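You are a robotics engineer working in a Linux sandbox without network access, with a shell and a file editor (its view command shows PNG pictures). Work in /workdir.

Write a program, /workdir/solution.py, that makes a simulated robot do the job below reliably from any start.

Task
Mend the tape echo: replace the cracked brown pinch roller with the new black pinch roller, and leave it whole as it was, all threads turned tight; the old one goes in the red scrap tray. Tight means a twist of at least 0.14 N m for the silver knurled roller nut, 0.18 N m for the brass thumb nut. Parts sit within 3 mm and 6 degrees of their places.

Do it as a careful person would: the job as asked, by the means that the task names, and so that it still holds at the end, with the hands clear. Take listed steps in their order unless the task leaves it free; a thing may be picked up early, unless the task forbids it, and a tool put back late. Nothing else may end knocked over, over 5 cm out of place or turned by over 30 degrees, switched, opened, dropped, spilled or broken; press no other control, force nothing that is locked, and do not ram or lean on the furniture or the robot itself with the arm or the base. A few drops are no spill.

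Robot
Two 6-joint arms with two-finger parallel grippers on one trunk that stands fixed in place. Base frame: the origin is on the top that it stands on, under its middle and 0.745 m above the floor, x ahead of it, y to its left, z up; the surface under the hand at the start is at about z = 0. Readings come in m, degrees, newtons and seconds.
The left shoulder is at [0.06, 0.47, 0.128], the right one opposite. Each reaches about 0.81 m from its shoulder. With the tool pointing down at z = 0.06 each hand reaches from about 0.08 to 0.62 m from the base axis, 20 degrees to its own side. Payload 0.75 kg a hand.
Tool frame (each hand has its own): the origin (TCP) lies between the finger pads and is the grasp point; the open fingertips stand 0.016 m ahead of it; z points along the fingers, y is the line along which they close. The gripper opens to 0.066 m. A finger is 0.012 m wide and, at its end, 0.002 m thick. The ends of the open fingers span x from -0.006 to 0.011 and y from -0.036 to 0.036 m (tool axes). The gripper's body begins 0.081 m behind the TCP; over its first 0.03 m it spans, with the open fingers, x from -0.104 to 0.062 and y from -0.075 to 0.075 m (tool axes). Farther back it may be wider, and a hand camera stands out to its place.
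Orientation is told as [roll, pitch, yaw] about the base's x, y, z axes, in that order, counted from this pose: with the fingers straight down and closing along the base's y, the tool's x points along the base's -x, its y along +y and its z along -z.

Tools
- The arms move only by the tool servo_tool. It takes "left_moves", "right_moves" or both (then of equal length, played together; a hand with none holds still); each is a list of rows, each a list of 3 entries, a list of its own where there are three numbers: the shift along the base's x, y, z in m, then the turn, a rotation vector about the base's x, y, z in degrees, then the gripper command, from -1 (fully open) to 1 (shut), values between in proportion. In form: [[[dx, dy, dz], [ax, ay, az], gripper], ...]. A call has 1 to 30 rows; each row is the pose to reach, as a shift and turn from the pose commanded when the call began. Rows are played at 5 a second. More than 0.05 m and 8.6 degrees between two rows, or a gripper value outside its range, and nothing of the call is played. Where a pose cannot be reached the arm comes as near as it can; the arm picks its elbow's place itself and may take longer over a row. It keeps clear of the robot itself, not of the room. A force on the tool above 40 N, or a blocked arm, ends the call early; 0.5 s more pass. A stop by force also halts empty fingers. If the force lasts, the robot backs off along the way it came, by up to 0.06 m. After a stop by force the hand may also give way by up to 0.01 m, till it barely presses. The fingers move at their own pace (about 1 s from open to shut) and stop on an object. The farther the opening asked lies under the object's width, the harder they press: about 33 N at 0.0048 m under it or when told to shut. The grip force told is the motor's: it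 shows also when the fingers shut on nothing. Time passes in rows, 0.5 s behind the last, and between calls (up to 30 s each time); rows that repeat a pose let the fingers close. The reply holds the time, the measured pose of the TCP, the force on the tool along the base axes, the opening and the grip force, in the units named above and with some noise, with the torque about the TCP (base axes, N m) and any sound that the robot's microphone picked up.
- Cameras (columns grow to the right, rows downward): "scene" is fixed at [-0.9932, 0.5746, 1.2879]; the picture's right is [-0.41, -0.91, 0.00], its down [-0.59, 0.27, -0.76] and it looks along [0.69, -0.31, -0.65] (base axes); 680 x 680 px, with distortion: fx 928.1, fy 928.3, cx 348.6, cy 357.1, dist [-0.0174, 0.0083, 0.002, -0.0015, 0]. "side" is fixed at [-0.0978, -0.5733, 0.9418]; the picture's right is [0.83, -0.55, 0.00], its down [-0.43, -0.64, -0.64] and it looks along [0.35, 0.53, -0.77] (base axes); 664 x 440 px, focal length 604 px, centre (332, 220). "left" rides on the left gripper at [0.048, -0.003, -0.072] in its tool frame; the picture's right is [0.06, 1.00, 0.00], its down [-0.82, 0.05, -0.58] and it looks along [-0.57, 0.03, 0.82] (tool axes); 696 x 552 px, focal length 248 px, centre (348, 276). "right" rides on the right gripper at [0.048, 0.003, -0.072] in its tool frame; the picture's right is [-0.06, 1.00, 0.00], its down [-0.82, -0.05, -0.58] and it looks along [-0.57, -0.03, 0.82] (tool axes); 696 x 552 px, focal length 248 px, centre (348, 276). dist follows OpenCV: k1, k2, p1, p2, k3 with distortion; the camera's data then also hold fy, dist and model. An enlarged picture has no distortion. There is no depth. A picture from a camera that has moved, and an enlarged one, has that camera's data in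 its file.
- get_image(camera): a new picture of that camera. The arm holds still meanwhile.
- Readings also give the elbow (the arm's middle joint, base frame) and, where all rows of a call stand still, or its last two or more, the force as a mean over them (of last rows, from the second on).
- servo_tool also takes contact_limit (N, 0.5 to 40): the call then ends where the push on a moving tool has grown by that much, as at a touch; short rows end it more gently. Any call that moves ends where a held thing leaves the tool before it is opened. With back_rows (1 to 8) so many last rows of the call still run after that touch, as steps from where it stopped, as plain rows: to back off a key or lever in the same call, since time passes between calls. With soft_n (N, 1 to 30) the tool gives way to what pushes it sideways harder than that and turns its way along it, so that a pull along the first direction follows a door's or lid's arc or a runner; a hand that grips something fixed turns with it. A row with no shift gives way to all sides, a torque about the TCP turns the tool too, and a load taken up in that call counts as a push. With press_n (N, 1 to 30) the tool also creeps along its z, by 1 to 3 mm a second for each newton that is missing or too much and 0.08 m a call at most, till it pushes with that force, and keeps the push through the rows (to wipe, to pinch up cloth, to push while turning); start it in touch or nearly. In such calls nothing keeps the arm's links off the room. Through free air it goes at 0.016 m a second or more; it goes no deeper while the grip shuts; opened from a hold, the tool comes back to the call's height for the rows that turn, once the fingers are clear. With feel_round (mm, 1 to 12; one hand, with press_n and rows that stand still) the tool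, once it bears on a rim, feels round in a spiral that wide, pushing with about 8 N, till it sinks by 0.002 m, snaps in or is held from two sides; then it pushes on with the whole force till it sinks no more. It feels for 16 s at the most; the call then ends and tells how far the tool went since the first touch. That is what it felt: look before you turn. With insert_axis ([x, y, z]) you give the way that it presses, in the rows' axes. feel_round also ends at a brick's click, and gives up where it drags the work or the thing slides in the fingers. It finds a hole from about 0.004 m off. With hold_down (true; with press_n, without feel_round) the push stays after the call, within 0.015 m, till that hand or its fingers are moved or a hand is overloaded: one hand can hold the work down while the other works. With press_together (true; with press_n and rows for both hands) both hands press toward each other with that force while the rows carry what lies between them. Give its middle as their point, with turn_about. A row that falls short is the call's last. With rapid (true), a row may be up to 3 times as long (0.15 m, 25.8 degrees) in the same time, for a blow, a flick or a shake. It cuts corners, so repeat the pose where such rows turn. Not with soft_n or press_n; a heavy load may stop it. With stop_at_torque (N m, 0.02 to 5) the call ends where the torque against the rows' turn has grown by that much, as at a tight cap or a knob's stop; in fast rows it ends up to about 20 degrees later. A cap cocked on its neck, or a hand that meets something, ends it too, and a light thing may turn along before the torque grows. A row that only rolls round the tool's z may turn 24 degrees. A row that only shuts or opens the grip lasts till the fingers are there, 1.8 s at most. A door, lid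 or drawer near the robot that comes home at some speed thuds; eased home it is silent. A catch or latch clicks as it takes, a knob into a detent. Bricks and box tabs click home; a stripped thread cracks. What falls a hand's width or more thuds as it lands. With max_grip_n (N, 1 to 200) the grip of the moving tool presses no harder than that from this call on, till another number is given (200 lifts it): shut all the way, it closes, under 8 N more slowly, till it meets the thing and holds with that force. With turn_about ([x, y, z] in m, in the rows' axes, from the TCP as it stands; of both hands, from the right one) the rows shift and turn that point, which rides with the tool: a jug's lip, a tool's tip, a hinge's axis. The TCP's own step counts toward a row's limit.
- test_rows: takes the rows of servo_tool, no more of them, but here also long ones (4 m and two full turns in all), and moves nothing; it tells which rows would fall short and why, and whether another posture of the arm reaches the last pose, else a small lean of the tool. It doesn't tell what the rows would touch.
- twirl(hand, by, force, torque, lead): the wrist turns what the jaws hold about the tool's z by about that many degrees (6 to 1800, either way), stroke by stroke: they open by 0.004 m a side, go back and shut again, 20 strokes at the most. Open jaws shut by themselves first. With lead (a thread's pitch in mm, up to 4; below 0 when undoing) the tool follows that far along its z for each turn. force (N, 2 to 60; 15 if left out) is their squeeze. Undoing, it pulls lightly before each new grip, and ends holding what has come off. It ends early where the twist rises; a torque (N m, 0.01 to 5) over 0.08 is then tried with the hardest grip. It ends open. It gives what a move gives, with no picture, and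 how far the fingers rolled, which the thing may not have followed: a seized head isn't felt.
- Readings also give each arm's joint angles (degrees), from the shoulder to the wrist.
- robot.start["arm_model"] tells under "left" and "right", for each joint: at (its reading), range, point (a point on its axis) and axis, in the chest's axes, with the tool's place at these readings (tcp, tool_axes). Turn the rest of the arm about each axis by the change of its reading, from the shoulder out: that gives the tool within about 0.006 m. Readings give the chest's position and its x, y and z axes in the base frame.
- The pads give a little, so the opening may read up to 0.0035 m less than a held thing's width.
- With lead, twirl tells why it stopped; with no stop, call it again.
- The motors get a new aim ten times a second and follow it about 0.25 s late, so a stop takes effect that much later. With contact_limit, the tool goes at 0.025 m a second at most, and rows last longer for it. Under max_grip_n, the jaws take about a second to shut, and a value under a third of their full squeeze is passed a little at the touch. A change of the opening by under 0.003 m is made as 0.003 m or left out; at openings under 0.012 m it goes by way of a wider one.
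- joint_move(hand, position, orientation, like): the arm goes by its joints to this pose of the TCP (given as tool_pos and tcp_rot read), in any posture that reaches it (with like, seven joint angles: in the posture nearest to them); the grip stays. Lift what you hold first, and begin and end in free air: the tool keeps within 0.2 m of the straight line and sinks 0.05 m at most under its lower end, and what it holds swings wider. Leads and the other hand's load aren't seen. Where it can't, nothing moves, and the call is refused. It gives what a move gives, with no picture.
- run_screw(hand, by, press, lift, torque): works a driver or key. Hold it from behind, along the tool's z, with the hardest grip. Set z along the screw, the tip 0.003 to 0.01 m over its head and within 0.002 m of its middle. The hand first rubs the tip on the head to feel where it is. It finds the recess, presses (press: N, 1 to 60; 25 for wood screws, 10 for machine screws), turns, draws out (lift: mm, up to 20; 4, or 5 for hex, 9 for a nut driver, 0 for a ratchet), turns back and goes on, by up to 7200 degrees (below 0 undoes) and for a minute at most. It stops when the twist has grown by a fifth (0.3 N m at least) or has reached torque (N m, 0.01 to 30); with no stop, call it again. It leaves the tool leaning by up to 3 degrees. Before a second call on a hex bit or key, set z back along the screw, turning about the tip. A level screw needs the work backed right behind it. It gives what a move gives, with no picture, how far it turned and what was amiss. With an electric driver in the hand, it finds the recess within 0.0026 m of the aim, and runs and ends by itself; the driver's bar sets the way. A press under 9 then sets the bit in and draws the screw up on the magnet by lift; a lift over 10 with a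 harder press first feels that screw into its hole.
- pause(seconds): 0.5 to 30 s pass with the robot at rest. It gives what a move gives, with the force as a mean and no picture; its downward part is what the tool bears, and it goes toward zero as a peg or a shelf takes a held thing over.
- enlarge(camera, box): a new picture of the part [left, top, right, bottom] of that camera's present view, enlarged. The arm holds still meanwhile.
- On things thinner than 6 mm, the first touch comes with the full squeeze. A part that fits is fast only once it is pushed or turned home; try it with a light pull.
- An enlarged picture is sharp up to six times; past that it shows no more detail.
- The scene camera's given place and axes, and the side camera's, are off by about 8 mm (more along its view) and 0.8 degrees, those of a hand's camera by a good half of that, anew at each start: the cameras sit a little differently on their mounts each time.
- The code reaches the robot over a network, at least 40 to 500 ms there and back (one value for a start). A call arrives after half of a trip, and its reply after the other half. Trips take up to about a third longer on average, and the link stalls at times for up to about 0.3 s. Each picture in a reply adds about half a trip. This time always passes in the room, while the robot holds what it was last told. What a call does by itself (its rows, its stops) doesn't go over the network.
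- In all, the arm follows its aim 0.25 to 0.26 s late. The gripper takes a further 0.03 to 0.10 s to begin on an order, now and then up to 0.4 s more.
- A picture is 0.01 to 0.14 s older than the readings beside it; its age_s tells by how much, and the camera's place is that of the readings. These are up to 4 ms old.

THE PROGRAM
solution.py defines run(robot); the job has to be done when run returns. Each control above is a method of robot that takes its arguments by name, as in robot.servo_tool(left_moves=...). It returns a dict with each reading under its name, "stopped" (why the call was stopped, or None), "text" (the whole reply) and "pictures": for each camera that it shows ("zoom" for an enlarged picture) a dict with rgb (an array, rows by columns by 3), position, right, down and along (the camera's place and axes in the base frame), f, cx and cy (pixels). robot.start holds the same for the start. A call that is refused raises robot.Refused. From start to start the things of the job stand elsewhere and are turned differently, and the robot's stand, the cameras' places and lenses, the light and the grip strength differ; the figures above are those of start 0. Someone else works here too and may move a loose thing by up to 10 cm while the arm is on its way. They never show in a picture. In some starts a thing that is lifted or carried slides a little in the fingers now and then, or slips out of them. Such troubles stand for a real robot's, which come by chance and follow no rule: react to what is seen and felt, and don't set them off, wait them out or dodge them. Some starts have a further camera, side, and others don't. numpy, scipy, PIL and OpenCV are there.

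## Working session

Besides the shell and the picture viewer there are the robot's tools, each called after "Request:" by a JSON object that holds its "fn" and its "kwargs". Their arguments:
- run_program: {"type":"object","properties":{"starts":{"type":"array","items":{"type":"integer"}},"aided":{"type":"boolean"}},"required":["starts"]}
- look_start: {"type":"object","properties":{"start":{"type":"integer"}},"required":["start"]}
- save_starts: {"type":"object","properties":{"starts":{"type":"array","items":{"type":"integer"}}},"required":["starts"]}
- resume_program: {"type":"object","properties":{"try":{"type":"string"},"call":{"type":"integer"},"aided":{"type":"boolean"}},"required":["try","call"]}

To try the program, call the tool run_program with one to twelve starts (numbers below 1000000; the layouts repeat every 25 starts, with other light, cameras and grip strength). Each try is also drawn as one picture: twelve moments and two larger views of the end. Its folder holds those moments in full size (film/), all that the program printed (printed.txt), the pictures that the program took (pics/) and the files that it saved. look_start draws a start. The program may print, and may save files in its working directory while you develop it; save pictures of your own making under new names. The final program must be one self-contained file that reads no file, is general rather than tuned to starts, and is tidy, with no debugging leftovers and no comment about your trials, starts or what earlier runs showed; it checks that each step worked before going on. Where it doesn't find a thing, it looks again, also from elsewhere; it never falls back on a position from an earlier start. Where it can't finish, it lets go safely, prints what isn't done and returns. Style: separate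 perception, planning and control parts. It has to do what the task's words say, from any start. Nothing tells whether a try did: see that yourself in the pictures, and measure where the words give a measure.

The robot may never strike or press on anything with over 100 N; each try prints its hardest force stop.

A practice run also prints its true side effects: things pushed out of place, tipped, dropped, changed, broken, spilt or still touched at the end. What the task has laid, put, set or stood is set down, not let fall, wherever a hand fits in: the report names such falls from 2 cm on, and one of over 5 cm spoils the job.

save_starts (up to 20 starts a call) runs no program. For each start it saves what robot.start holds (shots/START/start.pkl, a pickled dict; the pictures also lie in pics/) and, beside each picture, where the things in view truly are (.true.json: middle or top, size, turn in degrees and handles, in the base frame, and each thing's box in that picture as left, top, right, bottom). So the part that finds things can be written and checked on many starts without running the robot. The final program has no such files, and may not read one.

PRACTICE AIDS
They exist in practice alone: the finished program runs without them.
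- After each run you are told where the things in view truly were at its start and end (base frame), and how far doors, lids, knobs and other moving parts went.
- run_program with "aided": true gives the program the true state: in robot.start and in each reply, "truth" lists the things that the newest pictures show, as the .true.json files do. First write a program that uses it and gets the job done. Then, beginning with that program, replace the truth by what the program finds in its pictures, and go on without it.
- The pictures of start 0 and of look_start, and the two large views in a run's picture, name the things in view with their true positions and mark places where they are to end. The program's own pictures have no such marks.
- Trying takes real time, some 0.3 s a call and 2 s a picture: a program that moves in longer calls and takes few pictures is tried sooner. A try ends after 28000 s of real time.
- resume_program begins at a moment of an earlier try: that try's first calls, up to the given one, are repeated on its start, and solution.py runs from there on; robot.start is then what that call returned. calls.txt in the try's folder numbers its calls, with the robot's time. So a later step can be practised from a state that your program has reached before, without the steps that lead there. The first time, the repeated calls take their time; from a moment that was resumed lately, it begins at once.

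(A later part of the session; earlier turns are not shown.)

```bash
cd /workdir && cat src/b_edges.py src/c_models.py
```

```text
# ======================================================================
# Perception: fitting edge models to pictures
# ======================================================================

def line(start, end, step=0.004, trim=0.003):
    """Samples along a straight edge, as rows of point and tangent."""
    start, end = np.array(start, float), np.array(end, float)
    length = norm(end - start)
    tangent = (end - start) / length
    along = np.linspace(trim, length - trim, max(2, int(length / step)))
    return np.hstack([start + along[:, None] * tangent, np.tile(tangent, (len(along), 1))])


def outline(x0, x1, y0, y1, z, step=0.004, trim=0.003):
    corners = [(x0, y0, z), (x1, y0, z), (x1, y1, z), (x0, y1, z)]
    return np.vstack([line(corners[i - 1], corners[i], step, trim) for i in range(4)])


def ring(centre, radius, count=32):
    angle = np.arange(count) * 2 * np.pi / count
    radial = np.stack([np.cos(angle), np.sin(angle), 0 * angle], 1)
    return np.hstack([centre + radius * radial, np.cross([0, 0, 1.0], radial)])


class Picture:
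    """A picture, its camera, and a mask of the pixels that show the room."""

    def __init__(self, data):
        self.rgb = np.asarray(data["rgb"])
        self.image = cv2.GaussianBlur(self.rgb.astype(np.float32), (0, 0), 0.7)
        self.f = float(data["f"])
        self.centre = np.array([data["cx"], data["cy"]]) - 0.5
        u, _, v = np.linalg.svd(np.array([data["right"], data["down"], data["along"]]).T)
        self.told = pose(data["position"], u @ v)
        self.camera = self.told
        self.clear = np.zeros(self.rgb.shape[:2], np.uint8)
        self.clear[4:-4, 4:-4] = 1

    def pixels(self, seen):
        """Pixels of points given in the camera's frame."""
        return seen[..., :2] / np.maximum(seen[..., 2:], 1e-3) * self.f + self.centre

    def project(self, points):
        return self.pixels(carry(inv(self.camera), points))

    def shows(self, pixels, mask=None):
        mask = self.clear if mask is None else mask
        index = np.round(pixels).astype(int)
        return mask[index[..., 1].clip(0, mask.shape[0] - 1), index[..., 0].clip(0, mask.shape[1] - 1)] > 0

    def colour_at(self, points):
        pixels = self.project(points)
        colours = self.sample(self.image, pixels[None])[0]
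        return np.median(colours[self.shows(pixels)] if self.shows(pixels).any() else colours, 0)

    def cover(self, points, margin=4):
        """Masks the convex hull of some points."""
        hull = cv2.convexHull(self.project(points).clip(-20000, 20000).astype(np.int32))
        cv2.fillConvexPoly(self.clear, hull, 0)
        cv2.polylines(self.clear, [hull], True, 0, 2 * margin)

    def sample(self, image, pixels):
        pixels = pixels.astype(np.float32)
        return cv2.remap(image, pixels[..., 0], pixels[..., 1], cv2.INTER_LINEAR)

    def edge_field(self, blur):
        """Edge strength by direction (doubled angle), evened out between strong and faint edges."""
        image = cv2.GaussianBlur(self.image, (0, 0), 0.7)
        gx, gy = cv2.Sobel(image, -1, 1, 0) / 8, cv2.Sobel(image, -1, 0, 1) / 8
        xx, xy, yy = (gx * gx).sum(2), (gx * gy).sum(2), (gy * gy).sum(2)
        weight = self.clear / (xx + yy + 9)
        return cv2.GaussianBlur(np.dstack([(xx - yy) * weight, 2 * xy * weight]), (0, 0), blur) * blur

    def edges_near(self, pixels, normals, reach):
        """The offset along each normal to the best edge within reach, and that edge's contrast."""
        steps = np.arange(-reach - 1, reach + 1.01, 0.5)
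        sideways = normals[:, ::-1] * [-1, 1]
        profile = sum(self.sample(self.image, (pixels + k * sideways)[:, None] + steps[:, None] * normals[:, None])
                      for k in (-1.2, 0, 1.2)) / 3
        slope = np.linalg.norm(profile[:, 2:] - profile[:, :-2], axis=2)
        before, here, after, steps = slope[:, :-2], slope[:, 1:-1], slope[:, 2:], steps[2:-2]
        merit = ((here > before) & (here >= after)) * np.sqrt(here) * np.exp(-0.5 * (steps / reach) ** 2)
        best = (np.arange(len(pixels)), merit.argmax(1))
        bend = np.minimum(before[best] - 2 * here[best] + after[best], -1e-6)
        fraction = np.clip(0.5 * (before[best] - after[best]) / bend, -1, 1)
        return steps[best[1]] + 0.5 * fraction, np.where(merit[best] > 0, here[best], 0)


class Fit:
    """Fits a model's pose in the camera's frame to the edges of a picture.

    model(eye) gives the edge samples that can be seen from a point of the model's frame.
    spread is the uncertainty of the guess: shifts along and turns about the model's axes,
    the turns taken about the pivot.
    """

    def __init__(self, picture, model, guess, spread, pivot=(0, 0, 0)):
        self.picture, self.model, self.guess = picture, model, guess
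        self.spread, self.pivot = np.array(spread, float), np.array(pivot, float)
        self.state = np.zeros(6)
        self.matched, self.share, self.covariance = 0, 0.0, np.diag(self.spread ** 2)

    @property
    def pose(self):
        rotation = turn(self.state[3:])
        return self.guess @ pose(self.pivot + self.state[:3] - rotation @ self.pivot, rotation)

    @property
    def place(self):
        """The model's pose in the frame in which the camera is given."""
        return self.picture.camera @ self.pose

    def _pixels(self, points, states):
        rotations = Rotation.from_rotvec(states[:, 3:]).as_matrix()
        moved = (points - self.pivot) @ rotations.transpose(0, 2, 1) + self.pivot + states[:, None, :3]
        return self.picture.pixels(carry(self.guess, moved))

    def _samples(self):
        placed = self.pose
        edges = self.model(inv(placed)[:3, 3])
        seen = carry(placed, edges[:, :3])
        pixels = self.picture.pixels(seen)
        tangents = self.picture.pixels(carry(placed, edges[:, :3] + 1e-4 * edges[:, 3:])) - pixels
        tangents /= np.linalg.norm(tangents, axis=1)[:, None] + 1e-12
        keep = (seen[:, 2] > 0.02) & self.picture.shows(pixels)
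        return edges[keep, :3], pixels[keep], tangents[keep, ::-1] * [1, -1]

    def search(self, blurs=(4, 4, 3, 3, 2, 2, 1.4, 1.4, 1, 1), crowd=600):
        """Looks for the best pose all over the spread, by evolving a crowd of poses."""
        points, _, normals = self._samples()
        if len(points) < 8:
            return self
        facing = np.stack([normals[:, 0] ** 2 - normals[:, 1] ** 2, 2 * normals[:, 0] * normals[:, 1]], 1)
        random = np.random.default_rng(0)
        states = random.normal(size=(4 * crowd, 6)) * self.spread
        fields = {blur: self.picture.edge_field(blur) for blur in set(blurs)}
        for blur in blurs:
            merit = (self.picture.sample(fields[blur], self._pixels(points, states)) * facing).sum(2)
            merit = merit.clip(0).mean(1) - 0.003 * ((states / self.spread) ** 2).sum(1)
            best = states[np.argsort(-merit)[:crowd // 8]]
            a, b, c = best[random.integers(len(best), size=(3, crowd))]
            states = np.vstack([best, a + 0.5 * (b - c) + 0.02 * self.spread * random.normal(size=(crowd, 6))])
        self.state = best[0]
        return self

    def refine(self, reaches=(4, 3, 2)):
        """Snaps the model onto the nearest edges and counts the samples that found one."""
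        prior = np.diag(self.spread ** -2.0)
        for reach in reaches:
            points, pixels, normals = self._samples()
            expected = len(points)
            if expected < 8:
                self.matched, self.share = 0, 0.0
                return self
            offsets, contrast = self.picture.edges_near(pixels, normals, reach)
            keep = contrast > 2.5
            points, normals, found = points[keep], normals[keep], (pixels + offsets[:, None] * normals)[keep]
            for step in range(6):
                probes = self.state + np.vstack([np.zeros(6), 1e-6 * np.eye(6)])
                misses = ((self._pixels(points, probes) - found) * normals).sum(2)
                miss, slope = misses[0], (misses[1:] - misses[0]).T / 1e-6
                weight = (1 + (miss / max(0.7, 0.6 * reach * 0.7 ** step)) ** 2) ** -2 * 2
                information = slope.T @ (slope * weight[:, None]) + prior
                self.state = self.state - np.linalg.solve(information, slope.T @ (weight * miss) + prior @ self.state)
        self.matched = int((abs(miss) < 1.0).sum())
        self.share = self.matched / expected
        self.covariance = inv(information)
        return self

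    @property
    def doubt(self):
        """How uncertain the pivot's place is after the fit."""
        return float(np.sqrt(np.trace(self.covariance[:3, :3])))


# ======================================================================
# Perception: the shapes of the gripper, the deck and the parts
#
# Poses are given in the deck's frame, which lies on the table under the
# middle of the lid, with x pointing away from the knobs.
# ======================================================================

FINGERTIP = 0.016
FULL_OPENING = 0.066
DECK = (-0.1094, 0.061, -0.1357, 0.1357)
DECK_TOP = 0.070
STUDS, STUD_TOP = ((0.0, 0.076), (0.0, -0.076)), 0.137
SPINDLE, SPINDLE_TOP = (0.0, -0.0242), 0.107
KNOBS = ((-0.082, -0.005), (-0.082, 0.045), (-0.082, 0.095))


def finger_edges(eye):
    """The silhouette of the open fingers as their hand's camera sees it, in the tool's frame."""
    one = np.vstack([line((0.0091, 0.00015, 0.0159), (-0.0007, 0.00015, 0.0159), 0.0011, 0.002),
                     line((-0.0007, 0.00015, 0.0159), (-0.0136, 0.0037, -0.020), 0.0018, 0.002),
                     line((0.0091, 0.0024, 0.0159), (0.0148, 0.0141, -0.012), 0.0015, 0.002)])
    one[:, 1] += FULL_OPENING / 2
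    return np.vstack([one, one * [1, -1, 1, 1, -1, 1]])


BLADE_TIP = np.array([(0.0091, 0, 0.016), (0.0091, 0.0024, 0.016), (-0.0007, 0, 0.016), (-0.0007, 0.0024, 0.016)])
BLADE_ROOT = np.array([(0.0195, 0.001, -0.035), (0.0195, 0.024, -0.035),
                       (-0.0215, 0.0045, -0.042), (-0.0215, 0.03, -0.042)])


def finger_hulls(opening):
    """Convex bodies in the tool's frame that hide what the fingers and their carriages hide."""
    carriage = np.array([(x, y, z) for x, z in ((0.022, -0.036), (0.024, -0.056), (-0.06, -0.05), (-0.06, -0.075))
                         for y in (0.002, 0.12)])
    return [(body + [0, opening / 2, 0]) * [1, side, 1]
            for body in (np.vstack([BLADE_TIP, BLADE_ROOT]), carriage) for side in (1, -1)]


def gripper_points(opening):
    """Points on those sides of the gripper that could meet something, in the tool's frame."""
    finger = np.vstack([np.linspace(BLADE_TIP, BLADE_ROOT, 12).reshape(-1, 3),
                        grid((-0.025, 0.022), (0.005, 0.04), 0.012, -0.045)]) + [0, opening / 2, 0]
    return np.vstack([finger, finger * [1, -1, 1], grid((0.04, 0.068), (-0.024, 0.024), 0.012, -0.058),
                      outline(-0.104, 0.062, -0.075, 0.075, -0.081, 0.02, 0)[:, :3]])


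class Solid:
    """An upright prism with rounded corners that stands on the origin of its pose."""

    def __init__(self, place, half, height, radius=0.0):
        self.pose, self.half, self.height, self.radius = place, np.array(half, float), height, radius

    @property
    def position(self):
        return self.pose[:3, 3]

    @property
    def extent(self):
        return self.half + self.radius

    @property
    def top(self):
        return carry(self.pose, self.hull())[:, 2].max()

    def hull(self):
        """Points around its foot and its top, in its own frame."""
        rim = outline(-self.half[0], self.half[0], -self.half[1], self.half[1], 0, 0.008, 0)[:, :3] \
            if self.half.any() else ring((0, 0, 0), self.radius, 16)[:, :3]
        return np.vstack([rim, rim + [0, 0, self.height]])

    def gaps(self, points):
        """How far points lie beside it, and how far above or below it."""
        local = carry(inv(self.pose), points)
        return (np.linalg.norm(np.maximum(abs(local[..., :2]) - self.half, 0), axis=-1) - self.radius,
                abs(local[..., 2] - self.height / 2) - self.height / 2)

    def hides(self, points, eye):
        """Which points have it between them and the eye."""
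        points, eye = carry(inv(self.pose), points), carry(inv(self.pose), eye)
        ray = np.where(abs(eye - points) < 1e-9, 1e-9, eye - points)
        a = (np.r_[0.0005 - self.extent, 0] - points) / ray
        b = (np.r_[self.extent, self.height] - 0.0005 - points) / ray
        enter, leave = np.minimum(a, b).max(1), np.maximum(a, b).min(1)
        return (enter < leave) & (leave > 0.004) & (enter < 1)


def column(place, radius, height):
    return Solid(pose((*place, 0)), (0, 0), height, radius)


def block(place, half, height):
    return Solid(pose((*place, 0)), half, height)


def rectangle(half_x, half_y, z, step=0.004):
    return outline(-half_x, half_x, -half_y, half_y, z, step)


DECK_BODY = block((np.mean(DECK[:2]), 0), (np.ptp(DECK[:2]) / 2, DECK[3]), DECK_TOP)
DECK_FITTINGS = ([column(stud, 0.003, STUD_TOP) for stud in STUDS] + [column(knob, 0.012, 0.088) for knob in KNOBS]
                 + [column(SPINDLE, 0.003, SPINDLE_TOP), block((0, 0.018), (0.005, 0.025), 0.091)]
                 + [block((0, y), (0.021, 0.002), 0.078) for y in (-0.046, 0.046)])
DECK_RIM = outline(*DECK, DECK_TOP - 0.0025)
DECK_PLATE = np.vstack([rectangle(0.0528, 0.0962, DECK_TOP), rectangle(0.0273, 0.0534, DECK_TOP)])
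DECK_WELL = rectangle(0.0244, 0.0507, DECK_TOP)


class Part(Solid):
    """A thing to be found. Its pose is where it was last seen, home is where it belongs."""

    def __init__(self, name, home, half, height, radius=0.0):
        super().__init__(None if home is None else pose(home), half, height, radius)
        self.name, self.home = name, self.pose
        self.last_pose = None

    def forget(self):
        """It is no longer where it was seen."""
        if self.pose is not None:
            self.last_pose, self.pose = self.pose, None

    @property
    def at_home(self):
        if self.home is None or self.pose is None:
            return False
        miss = self.position - self.home[:3, 3]
        return norm(miss[:2]) < 0.003 and abs(miss[2]) < 0.003 and lean_of(self.pose) < np.radians(6)

    def solids(self):
        return [self]

    def has_colour(self, colour):
        return True


class Disc(Part):
    """A nut, the spacer or a roller. Its frame lies in the middle of its lower face."""

    BORE = 0.0034

    def __init__(self, name, home, radius, height, hub=None):
        super().__init__(name, home, (0, 0), height, radius)
        self.width, self.grip_depth = 2 * radius - 0.001, height - 0.002
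        self.face = np.vstack([ring((0, 0, height), radius, 48)]
                              + [ring((0, 0, height), r, 20) for r in (self.BORE, hub) if r])
        self.foot = ring((0, 0, 0), radius, 48)

    def model(self, eye):
        sight = eye - self.foot[:, :3]
        facing = (self.foot[:, :3] / self.radius * sight).sum(1) > 0.15 * np.linalg.norm(sight, axis=1)
        return np.vstack([self.face, self.foot[facing]])

    def rests(self):
        """The ways it may lie: flat, or leaning on something."""
        return [np.eye(4)] + [pose((0, 0, 0.003), turn([0.55 * np.cos(a), 0.55 * np.sin(a), 0]))
                              for a in np.radians(np.arange(0, 360, 45))]


class Box(Part):
    """A part with square corners. Its frame lies in the middle of its lower side."""

    def __init__(self, name, home, half, height):
        super().__init__(name, home, half, height)
        self.width, self.grip_depth = 2 * half[0] - 0.001, 0.02
        self.face = rectangle(*half, height)
        self.foot = rectangle(*half, 0)
        self.outward = np.cross(self.foot[:, 3:], [0, 0, 1.0])

    def model(self, eye):
        sight = eye - self.foot[:, :3]
        facing = (self.outward * sight).sum(1) > 0.08 * np.linalg.norm(sight, axis=1)
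        return np.vstack([self.face, self.foot[facing]])

    def rests(self):
        return [flat_pose((0, 0, 0), yaw) for yaw in np.radians(np.arange(-90, 90, 10))]


class Lid(Box):
    """A box with a handle on top and two holes for the studs."""

    HANDLE, HANDLE_HEIGHT = (0.0065, 0.028), 0.022

    def __init__(self, name, home, half, height):
        super().__init__(name, home, half, height)
        self.width, self.grip_depth = 2 * self.HANDLE[1], 0.02
        self.face = np.vstack([self.face] + [ring((*stud, height), 0.004, 10) for stud in STUDS])
        self.handle = Solid(pose((0, 0, height)), self.HANDLE, self.HANDLE_HEIGHT)

    def model(self, eye):
        edges = super().model(eye)
        return edges[~self.handle.hides(edges[:, :3], eye)]

    def solids(self):
        return [self, Solid(self.pose @ self.handle.pose, self.HANDLE, self.HANDLE_HEIGHT)]


class Tray(Box):
    """A red box that is open at the top."""

    FLOOR = 0.004

    def solids(self):
        x, y = self.half - 0.002
        walls = [((side * x, 0), (0.002, y)) for side in (1, -1)] + [((0, side * y), (x, 0.002)) for side in (1, -1)]
        return [Solid(self.pose @ pose((*place, 0)), half, self.height) for place, half in walls]

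    def has_colour(self, colour):
        red, green, blue = colour
        return red > 1.3 * green and red - green > 2.5 * (green - blue)


class Bench:
    """The deck and the parts, as they were last seen."""

    def __init__(self):
        self.thumb_nuts = [Disc(f"{side} brass thumb nut", (*stud, 0.125), 0.0137, 0.011)
                           for side, stud in zip(("left", "right"), STUDS)]
        self.lid = Lid("lid", (0, 0, DECK_TOP), (0.0502, 0.0938), 0.055)
        self.cover = Box("head cover", (0, 0, DECK_TOP), (0.024, 0.0502), 0.046)
        self.roller_nut = Disc("silver roller nut", (*SPINDLE, 0.098), 0.0123, 0.011)
        self.spacer = Disc("spacer", (*SPINDLE, 0.088), 0.011, 0.010)
        self.old_roller = Disc("old roller", (*SPINDLE, 0.074), 0.01545, 0.014, hub=0.00735)
        self.new_roller = Disc("new roller", (*SPINDLE, 0.074), 0.01545, 0.014, hub=0.00735)
        self.new_roller.pose = None
        self.tray = Tray("scrap tray", None, (0.05, 0.06), 0.03)
        self.parts = [*self.thumb_nuts, self.lid, self.cover, self.roller_nut, self.spacer,
                      self.old_roller, self.new_roller, self.tray]
        self.nuts = [*self.thumb_nuts, self.roller_nut]
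        self.table = None

    def solids(self, without=None):
        standing = [part for part in self.parts if part.pose is not None and part is not without]
        return [DECK_BODY] + DECK_FITTINGS + [solid for part in standing for solid in part.solids()]

    def support(self, places, without=None):
        """The height of the broad surface under each place."""
        height = np.zeros(len(places))
        for solid in self.solids(without):
            if solid.extent.min() > 0.02:
                height = np.where(solid.gaps(places)[0] <= 0, np.maximum(height, solid.top), height)
        return height

    def deck_model(self, eye):
        """The edges of the deck, and of what is fastened on it, that an eye can see."""
        if self.lid.at_home:
            edges = [DECK_RIM, rectangle(*self.lid.half, DECK_TOP + self.lid.height)]
        elif self.cover.at_home:
            edges = [DECK_RIM, DECK_PLATE, rectangle(*self.cover.half, DECK_TOP + self.cover.height)]
        else:
            edges = [DECK_RIM, DECK_PLATE, DECK_WELL]
        edges = np.vstack(edges)
        for part in self.parts:
            if part.pose is not None:
                for solid in part.solids():
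                    edges = edges[~solid.hides(edges[:, :3], eye)]
        return edges
```

```bash
cd /workdir && ls . src; cat build.sh; cat src/a_head.py src/d_find.py src/e_plan.py
```

```text
.:
ana.py
build.sh
devlog.py
e1.py
e2.py
exp_base.py
fit0.py
m.png
meas.py
montage.py
off.py
old
old_e_hand.py
pics
runs
shots
solution.py
src
start0
surv.py
t1.py
t10.py
t11.py
t2.py
t20.py
t21.py
t22.py
t23.py
t24.py
t25.py
t26.py
t3.py
t4.py
t5.py
t6.py
t7.py
t8.py
t9.py
t_disc.py
tmp

src:
a_head.py
b_edges.py
c_models.py
d_find.py
dev.py
e_plan.py
f_hand.py
g_work.py
h_job.py
x1.py
#!/bin/bash
cd /workdir/src; cat a_head.py b_edges.py c_models.py d_find.py e_plan.py f_hand.py g_work.py h_job.py "$@" > ../solution.py
"""Mend the tape echo: swap its pinch roller and close it up again."""
from functools import partial

import cv2
import numpy as np
from scipy.optimize import least_squares
from scipy.spatial.transform import Rotation

# ======================================================================
# Geometry
# ======================================================================

FINGERS_DOWN = np.diag([-1.0, 1.0, -1.0])


def pose(position=(0, 0, 0), rotation=None):
    matrix = np.eye(4)
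    matrix[:3, 3] = position
    if rotation is not None:
        matrix[:3, :3] = rotation
    return matrix


def turn(rotvec):
    return Rotation.from_rotvec(rotvec).as_matrix()


def rotvec(matrix):
    return Rotation.from_matrix(matrix[:3, :3]).as_rotvec()


def flat_pose(position, yaw):
    return pose(position, turn([0, 0, yaw]))


def down_pose(position, yaw, pitch=0.0):
    """A tool pose with the fingers down; a pitch swings them back under the camera."""
    return pose(position, turn([0, 0, yaw]) @ turn([0, pitch, 0]) @ FINGERS_DOWN)


def yaw_of(matrix):
    return np.arctan2(-matrix[0, 1], matrix[1, 1])


def levelled(matrix):
    return flat_pose(matrix[:3, 3], yaw_of(matrix))


def lean_of(matrix):
    """The angle between a pose's z axis and the vertical line."""
    return np.arccos(min(1.0, abs(matrix[2, 2])))


def inv(matrix):
    return np.linalg.inv(matrix)


def carry(matrix, points):
    return np.asarray(points, float) @ matrix[:3, :3].T + matrix[:3, 3]


def twist(goal, now):
    """The shift and the rotation vector that take one pose to another."""
    return np.r_[goal[:3, 3] - now[:3, 3], rotvec(goal[:3, :3] @ now[:3, :3].T)]


def twisted(matrix, step):
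    return pose(matrix[:3, 3] + step[:3], turn(step[3:]) @ matrix[:3, :3])


def raised(matrix, height):
    return pose(matrix[:3, 3] + [0, 0, height], matrix[:3, :3])


def backed(tool, distance):
    """A tool pose drawn back along the fingers."""
    return tool @ pose((0, 0, -distance))


def at_height(matrix, height):
    return raised(matrix, height - matrix[2, 3])


def grid(xs, ys, step, z=0.0):
    x, y = np.meshgrid(*[np.arange(low, high + step / 2, step) for low, high in (xs, ys)], indexing="ij")
    return np.stack([x.ravel(), y.ravel(), np.full(x.size, z)], 1)


def norm(vector):
    return float(np.linalg.norm(vector))


def wrap(angle):
    return (angle + np.pi) % (2 * np.pi) - np.pi


# ======================================================================
# Perception: finding things
# ======================================================================

COARSE = (10, 8, 8, 6, 6, 4, 4, 3, 3, 2, 2, 1.4, 1)
FINE = (3, 3, 2, 2, 1.4, 1)


def sweep(picture, model, rests, places, blur, count, is_round=False):
    """Tries a model in every way of lying at every place, and gives the likeliest poses.

    A round thing has edges in all directions, so edges that all run one way count against it.
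    """
    eye = picture.camera[:3, 3]
    steep = np.linalg.norm((eye - places)[:, :2], axis=1) < 1.1 * (eye - places)[:, 2]
    places = places[steep & (abs(picture.project(places) - picture.centre) < picture.centre).all(1)]
    field = picture.edge_field(blur)
    merits = np.zeros((len(rests), len(places)))
    tiles = np.floor(places[:, :2] / 0.08) @ [1, 100]
    for tile in np.unique(tiles):
        some = places[tiles == tile]
        for k, rest in enumerate(rests):
            edges = model(carry(inv(rest), eye - some.mean(0)))[::3]
            pixels = picture.project(some[:, None] + carry(rest, edges[:, :3]))
            along = picture.project(some[:, None] + carry(rest, edges[:, :3] + 0.001 * edges[:, 3:])) - pixels
            along = along @ [1, 1j]
            across = -(along / (abs(along) + 1e-9)) ** 2
            agreement = (picture.sample(field, pixels) @ [1, -1j] * across).real.clip(0)
            merits[k, tiles == tile] = agreement.mean(1) - is_round * abs((agreement * across).mean(1))
    merit, found = merits.max(0), []
    while len(found) < count and (merit > 0).any():
        k = merit.argmax()
        found.append(pose(places[k]) @ rests[merits[:, k].argmax()])
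        merit[np.linalg.norm(places - places[k], axis=1) < 0.022] = 0
    return found


def fit_in(picture, model, guess, spread, pivot, blurs):
    """Fits a model near a guessed pose."""
    return Fit(picture, model, inv(picture.camera) @ guess, spread, pivot).search(blurs).refine()


def find_deck(picture, bench, places):
    """Searches a whole picture for the deck."""
    rests = [flat_pose((0, 0, -DECK_TOP), yaw) for yaw in np.radians(np.arange(-180, 180, 10))]
    fits = [fit_in(picture, bench.deck_model, guess, [0.01, 0.01, 0.008, 0.05, 0.05, 0.08], (0, 0, 0.1), COARSE)
            for guess in sweep(picture, bench.deck_model, rests, places + [0, 0, DECK_TOP], 5, 6)]
    fits = [fit for fit in fits if fit.share > 0.82 and fit.matched > 170]
    return max(fits, key=lambda fit: fit.matched * fit.share ** 2, default=None)


def fit_part(picture, part, guess, shift, height, lean, blurs=FINE):
    """Fits a part near a guessed pose, and gives None unless most of its edges are there."""
    spin = 1e-4 if isinstance(part, Disc) else max(lean, 10 * shift)
    fit = fit_in(picture, part.model, guess, [shift, shift, height, lean, lean, spin], (0, 0, part.height), blurs)
    found = fit.share > 0.6 and fit.matched > 35 and abs(fit.state[2]) < 0.003 + 4 * height
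    return fit if found and part.has_colour(picture.colour_at(carry(fit.place, part.face[:, :3] * 0.7))) else None


def likely_poses(picture, part, bench, around, reach):
    """Where in a picture a part might lie, within reach of a point."""
    step = 0.004 if isinstance(part, Disc) else 0.008
    places = around * [1, 1, 0] + grid((-reach, reach), (-reach, reach), step)
    places[:, 2] = np.maximum(bench.support(places, part), 0.004)
    for other in bench.solids(part):
        if other.radius > 0.01:
            places = places[(other.gaps(places)[0] > 0.008) | (places[:, 2] > other.top)]
    blur = np.clip(0.4 * step * picture.f / (picture.camera[2, 3] - 0.03), 1.2, 5)
    return sweep(picture, part.model, part.rests(), places, blur, 4, isinstance(part, Disc))


class TableMap:
    """How far each place on the table lies from anything that is not bare table."""

    CELL, REACH = 0.004, 0.8

    def __init__(self, pictures):
        span = (-self.REACH, self.REACH)
        places = grid(span, span, self.CELL)
        side = round(np.sqrt(len(places)))
        bare = np.any([self._bare(picture, places) for picture in pictures], 0).reshape(side, side)
        self.room = cv2.distanceTransform(bare.astype(np.uint8), cv2.DIST_L2, 5) * self.CELL

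    @staticmethod
    def _bare(picture, places):
        """Bare table is the widest warm and bright patch that has no edges but those of its grain."""
        shade = cv2.GaussianBlur(np.log(picture.image + 20), (0, 0), 1.0)
        slope = np.sqrt((cv2.Sobel(shade, -1, 1, 0) ** 2 + cv2.Sobel(shade, -1, 0, 1) ** 2).mean(2)) / 8
        red, green, blue = picture.image.transpose(2, 0, 1)
        warm = (red > 0.35 * np.percentile(red[picture.clear > 0], 85)) & (red > 0.9 * green) & (red > 1.1 * blue)
        smooth = cv2.erode(((slope < 0.016) & warm) * picture.clear, np.ones((3, 3)))
        labels, stats = cv2.connectedComponentsWithStats(smooth, connectivity=4)[1:3]
        areas = np.r_[0, stats[1:, cv2.CC_STAT_AREA]]
        patch = (areas[labels] > max(0.4 * areas.max(), 1)).astype(np.uint8)
        patch = cv2.morphologyEx(patch, cv2.MORPH_CLOSE, np.ones((13, 13))) * (slope < 0.04) * picture.clear
        sight = places - picture.camera[:3, 3]
        steep = np.linalg.norm(sight[:, :2], axis=1) < -1.5 * sight[:, 2]
        return steep & picture.shows(picture.project(places), patch)

    def room_at(self, points):
        index = np.round((points[..., :2] + self.REACH) / self.CELL).astype(int).clip(0, len(self.room) - 1)
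        return self.room[index[..., 0], index[..., 1]]

# ======================================================================
# Planning: grips, places and ways that are clear and within reach
# ======================================================================

SPARE = 0.014              # how much wider than a part the fingers open
GRIP_HEIGHT = 0.018        # the TCP above a disc's lower face
LID_PITCH = np.radians(14)  # lets the camera see the deck's front edge past the held lid

# Places on the deck's top where a disc can wait: clear of the lid, and under it.
OUTER_SLOTS = ((-0.085, -0.060), (-0.085, -0.110))
INNER_SLOTS = ((-0.043, 0.028), (0.040, 0.028), (-0.043, -0.075), (0.040, -0.075), (-0.043, 0.075),
               (0.040, 0.075), (-0.030, 0.113), (0.030, 0.113), (0.030, -0.113))


def robot_solids(frame):
    """The mast and the arms' bases, with the room that the robot keeps around them."""
    solids = [column((0, 0), 0.055, 0.11), column((0, 0), 0.042, 0.7)]
    for y in (-0.47, 0.47):
        solids += [column((0.06, y), 0.088, 0.165), column((0.06, y), 0.062, 0.3)]
    return [Solid(frame @ solid.pose, solid.half, solid.height, solid.radius) for solid in solids]


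def clearance(points, solids):
    """For each set of points, its least distance from the solids."""
    return np.min([np.maximum(*solid.gaps(points)) for solid in solids], axis=(0, -1))


def grips(part):
    """The ways to hold a part: tool poses in its frame, each with its cost."""
    if isinstance(part, Lid):
        middle = (0, 0, part.height + 0.012)
        return [(down_pose(middle, yaw, pitch) @ pose((-0.003, 0, -0.008)), cost)
                for yaw, pitch, cost in ((0, LID_PITCH, 0), (0, 0, 3), (0, -0.4, 4), (np.pi, -LID_PITCH, 5))]
    if isinstance(part, Box):
        return [(down_pose((0, 0, part.height - 0.004), yaw, pitch), 6 * abs(pitch))
                for yaw in (np.pi / 2, -np.pi / 2) for pitch in (0, 0.3, -0.3)]
    ways = []
    for pitch in np.radians([0, 15, -15, 30, -30, 45, -45]):
        tool = down_pose((0, 0, part.height / 2), 0, pitch) @ pose((-0.004 * (pitch != 0), 0, 0))
        lowest = carry(tool, BLADE_TIP)[:, 2].min()
        tool = backed(tool, (GRIP_HEIGHT - FINGERTIP - lowest) / np.cos(pitch))
        ways += [(flat_pose((0, 0, 0), yaw) @ tool, 1.5 * (pitch != 0) + abs(pitch))
                 for yaw in np.radians(np.arange(0, 360, 15))]
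    return ways


def best_tool(hand, options, part, bench, roll=0.0):
    """Of tool poses with costs, the cheapest that is clear and within reach, and its cost; or None."""
    tools = np.array([tool for tool, _ in options])
    points = gripper_points(min(part.width + SPARE, FULL_OPENING)) @ tools[:, :3, :3].transpose(0, 2, 1)
    points = points + tools[:, None, :3, 3]
    solids = [solid for solid in bench.solids(part) + robot_solids(hand.frame)
              if solid.gaps(tools[0, :3, 3])[0] < 0.2] or [DECK_BODY]
    free = (clearance(points, solids) > 0.0005) & (points[..., 2].min(1) > -0.004)
    crowding = np.clip(1 - clearance(points + [0, 0, 0.006], solids) / 0.0075, 0, 1)
    costs = [cost + 1.5 * lean_of(tool) + 3 * crowded + 0.2 * abs(hand.roll_at(tool) - roll)
             for (tool, cost), crowded in zip(options, crowding)]
    for k in np.argsort(costs):
        upright = tools[k][2, 2] < -np.cos(np.radians(50))
        if free[k] and upright and hand.reaches(tools[k]) and hand.reaches(raised(tools[k], 0.02)):
            return tools[k], costs[k]
    return None


def plan_grip(hand, part, place, bench, shunned=(), roll=0.0):
    """How to take a part at a pose, away from the tool poses at which that has failed."""
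    options = [(place @ grip, cost) for grip, cost in grips(part)]
    for failed in shunned:
        options = [(tool, cost + 2 * (tool[:3, 1] @ failed[:3, 1]) ** 8) for tool, cost in options]
    return best_tool(hand, options, part, bench, roll)


def plan_put(hand, place, bench, roll=0.0):
    """How to hold the load so that it lies at a pose; a disc may lie turned any way."""
    yaws = np.radians(np.arange(0, 360, 15)) if isinstance(hand.load, Disc) else [0]
    options = [(place @ flat_pose((0, 0, 0), yaw) @ inv(hand.held), 0) for yaw in yaws]
    return best_tool(hand, options, hand.load, bench, roll)


def free_slots(part, bench):
    """The places on the deck where a disc can wait without being in the way."""
    needs_lid_on = part in bench.thumb_nuts or bench.lid.at_home
    places = [pose((*slot, DECK_TOP)) for slot in OUTER_SLOTS + (() if needs_lid_on else INNER_SLOTS)]
    others = [other for other in bench.parts if other is not part and other.pose is not None]
    return [place for place in places
            if all(other.gaps(place[:3, 3])[0] > part.radius + 0.012 or other.top < DECK_TOP for other in others)]


def table_spots(hand, part, bench):
    """Poses on the bare table that have room for a part, the handiest first."""
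    places = hand.shoulder * [1, 1, 0] + grid((-0.52, 0.52), (-0.52, 0.52), 0.012)
    distance = np.linalg.norm((places - hand.shoulder)[:, :2], axis=1)
    places = places[(distance > 0.2) & (distance < 0.5) & (bench.table.room_at(places) > part.extent.min())]
    others = [other for other in bench.parts if other is not part and other.pose is not None]
    inside = grid(*np.outer(part.extent, (-1, 1)), 0.012)
    spots = []
    for yaw in np.radians([0, 20, -20, 45, -45, 70, -70]) if isinstance(part, Box) else [0]:
        points = places[:, None] + carry(flat_pose((0, 0, 0), yaw), inside)
        room = bench.table.room_at(points).min(1)
        for other in others + [DECK_BODY]:
            wanted = 0.045 if other is bench.new_roller else 0.015
            room = np.minimum(room, other.gaps(points)[0].min(1) - wanted)
        cost = np.linalg.norm(places, axis=1) + 0.03 * abs(yaw) + 12 * np.clip(0.035 - room, 0, 1)
        spots += [(cost[k], flat_pose(places[k], yaw)) for k in np.flatnonzero(room > 0.008)]
    return [spot for _, spot in sorted(spots, key=lambda spot: spot[0])[:300:5]]


def plan_rest(hand, part, bench):
    """Where to lay the load aside so that the same hand can take it again."""
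    slots = free_slots(part, bench) if isinstance(part, Disc) else []
    slots.sort(key=lambda place: norm(place[:3, 3] - hand.position) + 0.1 * (tuple(place[:2, 3]) in OUTER_SLOTS))
    for places in (lambda: slots, lambda: table_spots(hand, part, bench)):
        for place in places():
            if plan_put(hand, place, bench):
                again = plan_grip(hand, part, place, bench)
                if again and again[1] < 2.2:
                    return place
    return None


def plan_handover(giver, taker, part, bench):
    """The place on the deck where one hand best leaves its load for the other."""
    offers = []
    for place in free_slots(part, bench):
        put = plan_put(giver, place, bench)
        grip = put and plan_grip(taker, part, place, bench)
        if grip:
            offers.append((put[1] + grip[1] + 3 * norm(place[:3, 3] - taker.shoulder), place))
    return min(offers, key=lambda offer: offer[0])[1] if offers else None


def passing_height(hand, goal, bench):
    """How high the TCP has to be for the gripper and its load to pass over everything on the way."""
    points = gripper_points(max(hand.opening, (1 - hand.command) / 2 * FULL_OPENING))
    if hand.load:
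        points = np.vstack([points, carry(hand.held, hand.load.hull()), hand.held[:3, 3]])
    start = hand.pose
    leg = twist(goal, start)
    rolled = hand.roll_at(goal) - hand.joints[5]
    if abs(rolled) > np.pi:
        spins = [-rolled * share for share in np.linspace(0, 1, 40)]
        tools = [twisted(start, np.r_[leg[:3] * k / 39, 0, 0, spin]) for k, spin in enumerate(spins)]
    else:
        tools = [twisted(start, leg * share) for share in np.linspace(0, 1, 12 + int(norm(leg[:2]) / 0.01))]
    swept = np.vstack([carry(at_height(tool, 0), points) for tool in tools])
    floor = np.full(len(swept), 0.035 if norm(leg[:2]) > 0.04 else -0.01)
    for solid in bench.solids():
        near = solid.gaps(swept * [1, 1, 0] + [0, 0, solid.position[2]])[0] < 0.012
        floor[near] = np.maximum(floor[near], solid.top)
    return (floor - swept[:, 2]).max() + 0.009
```

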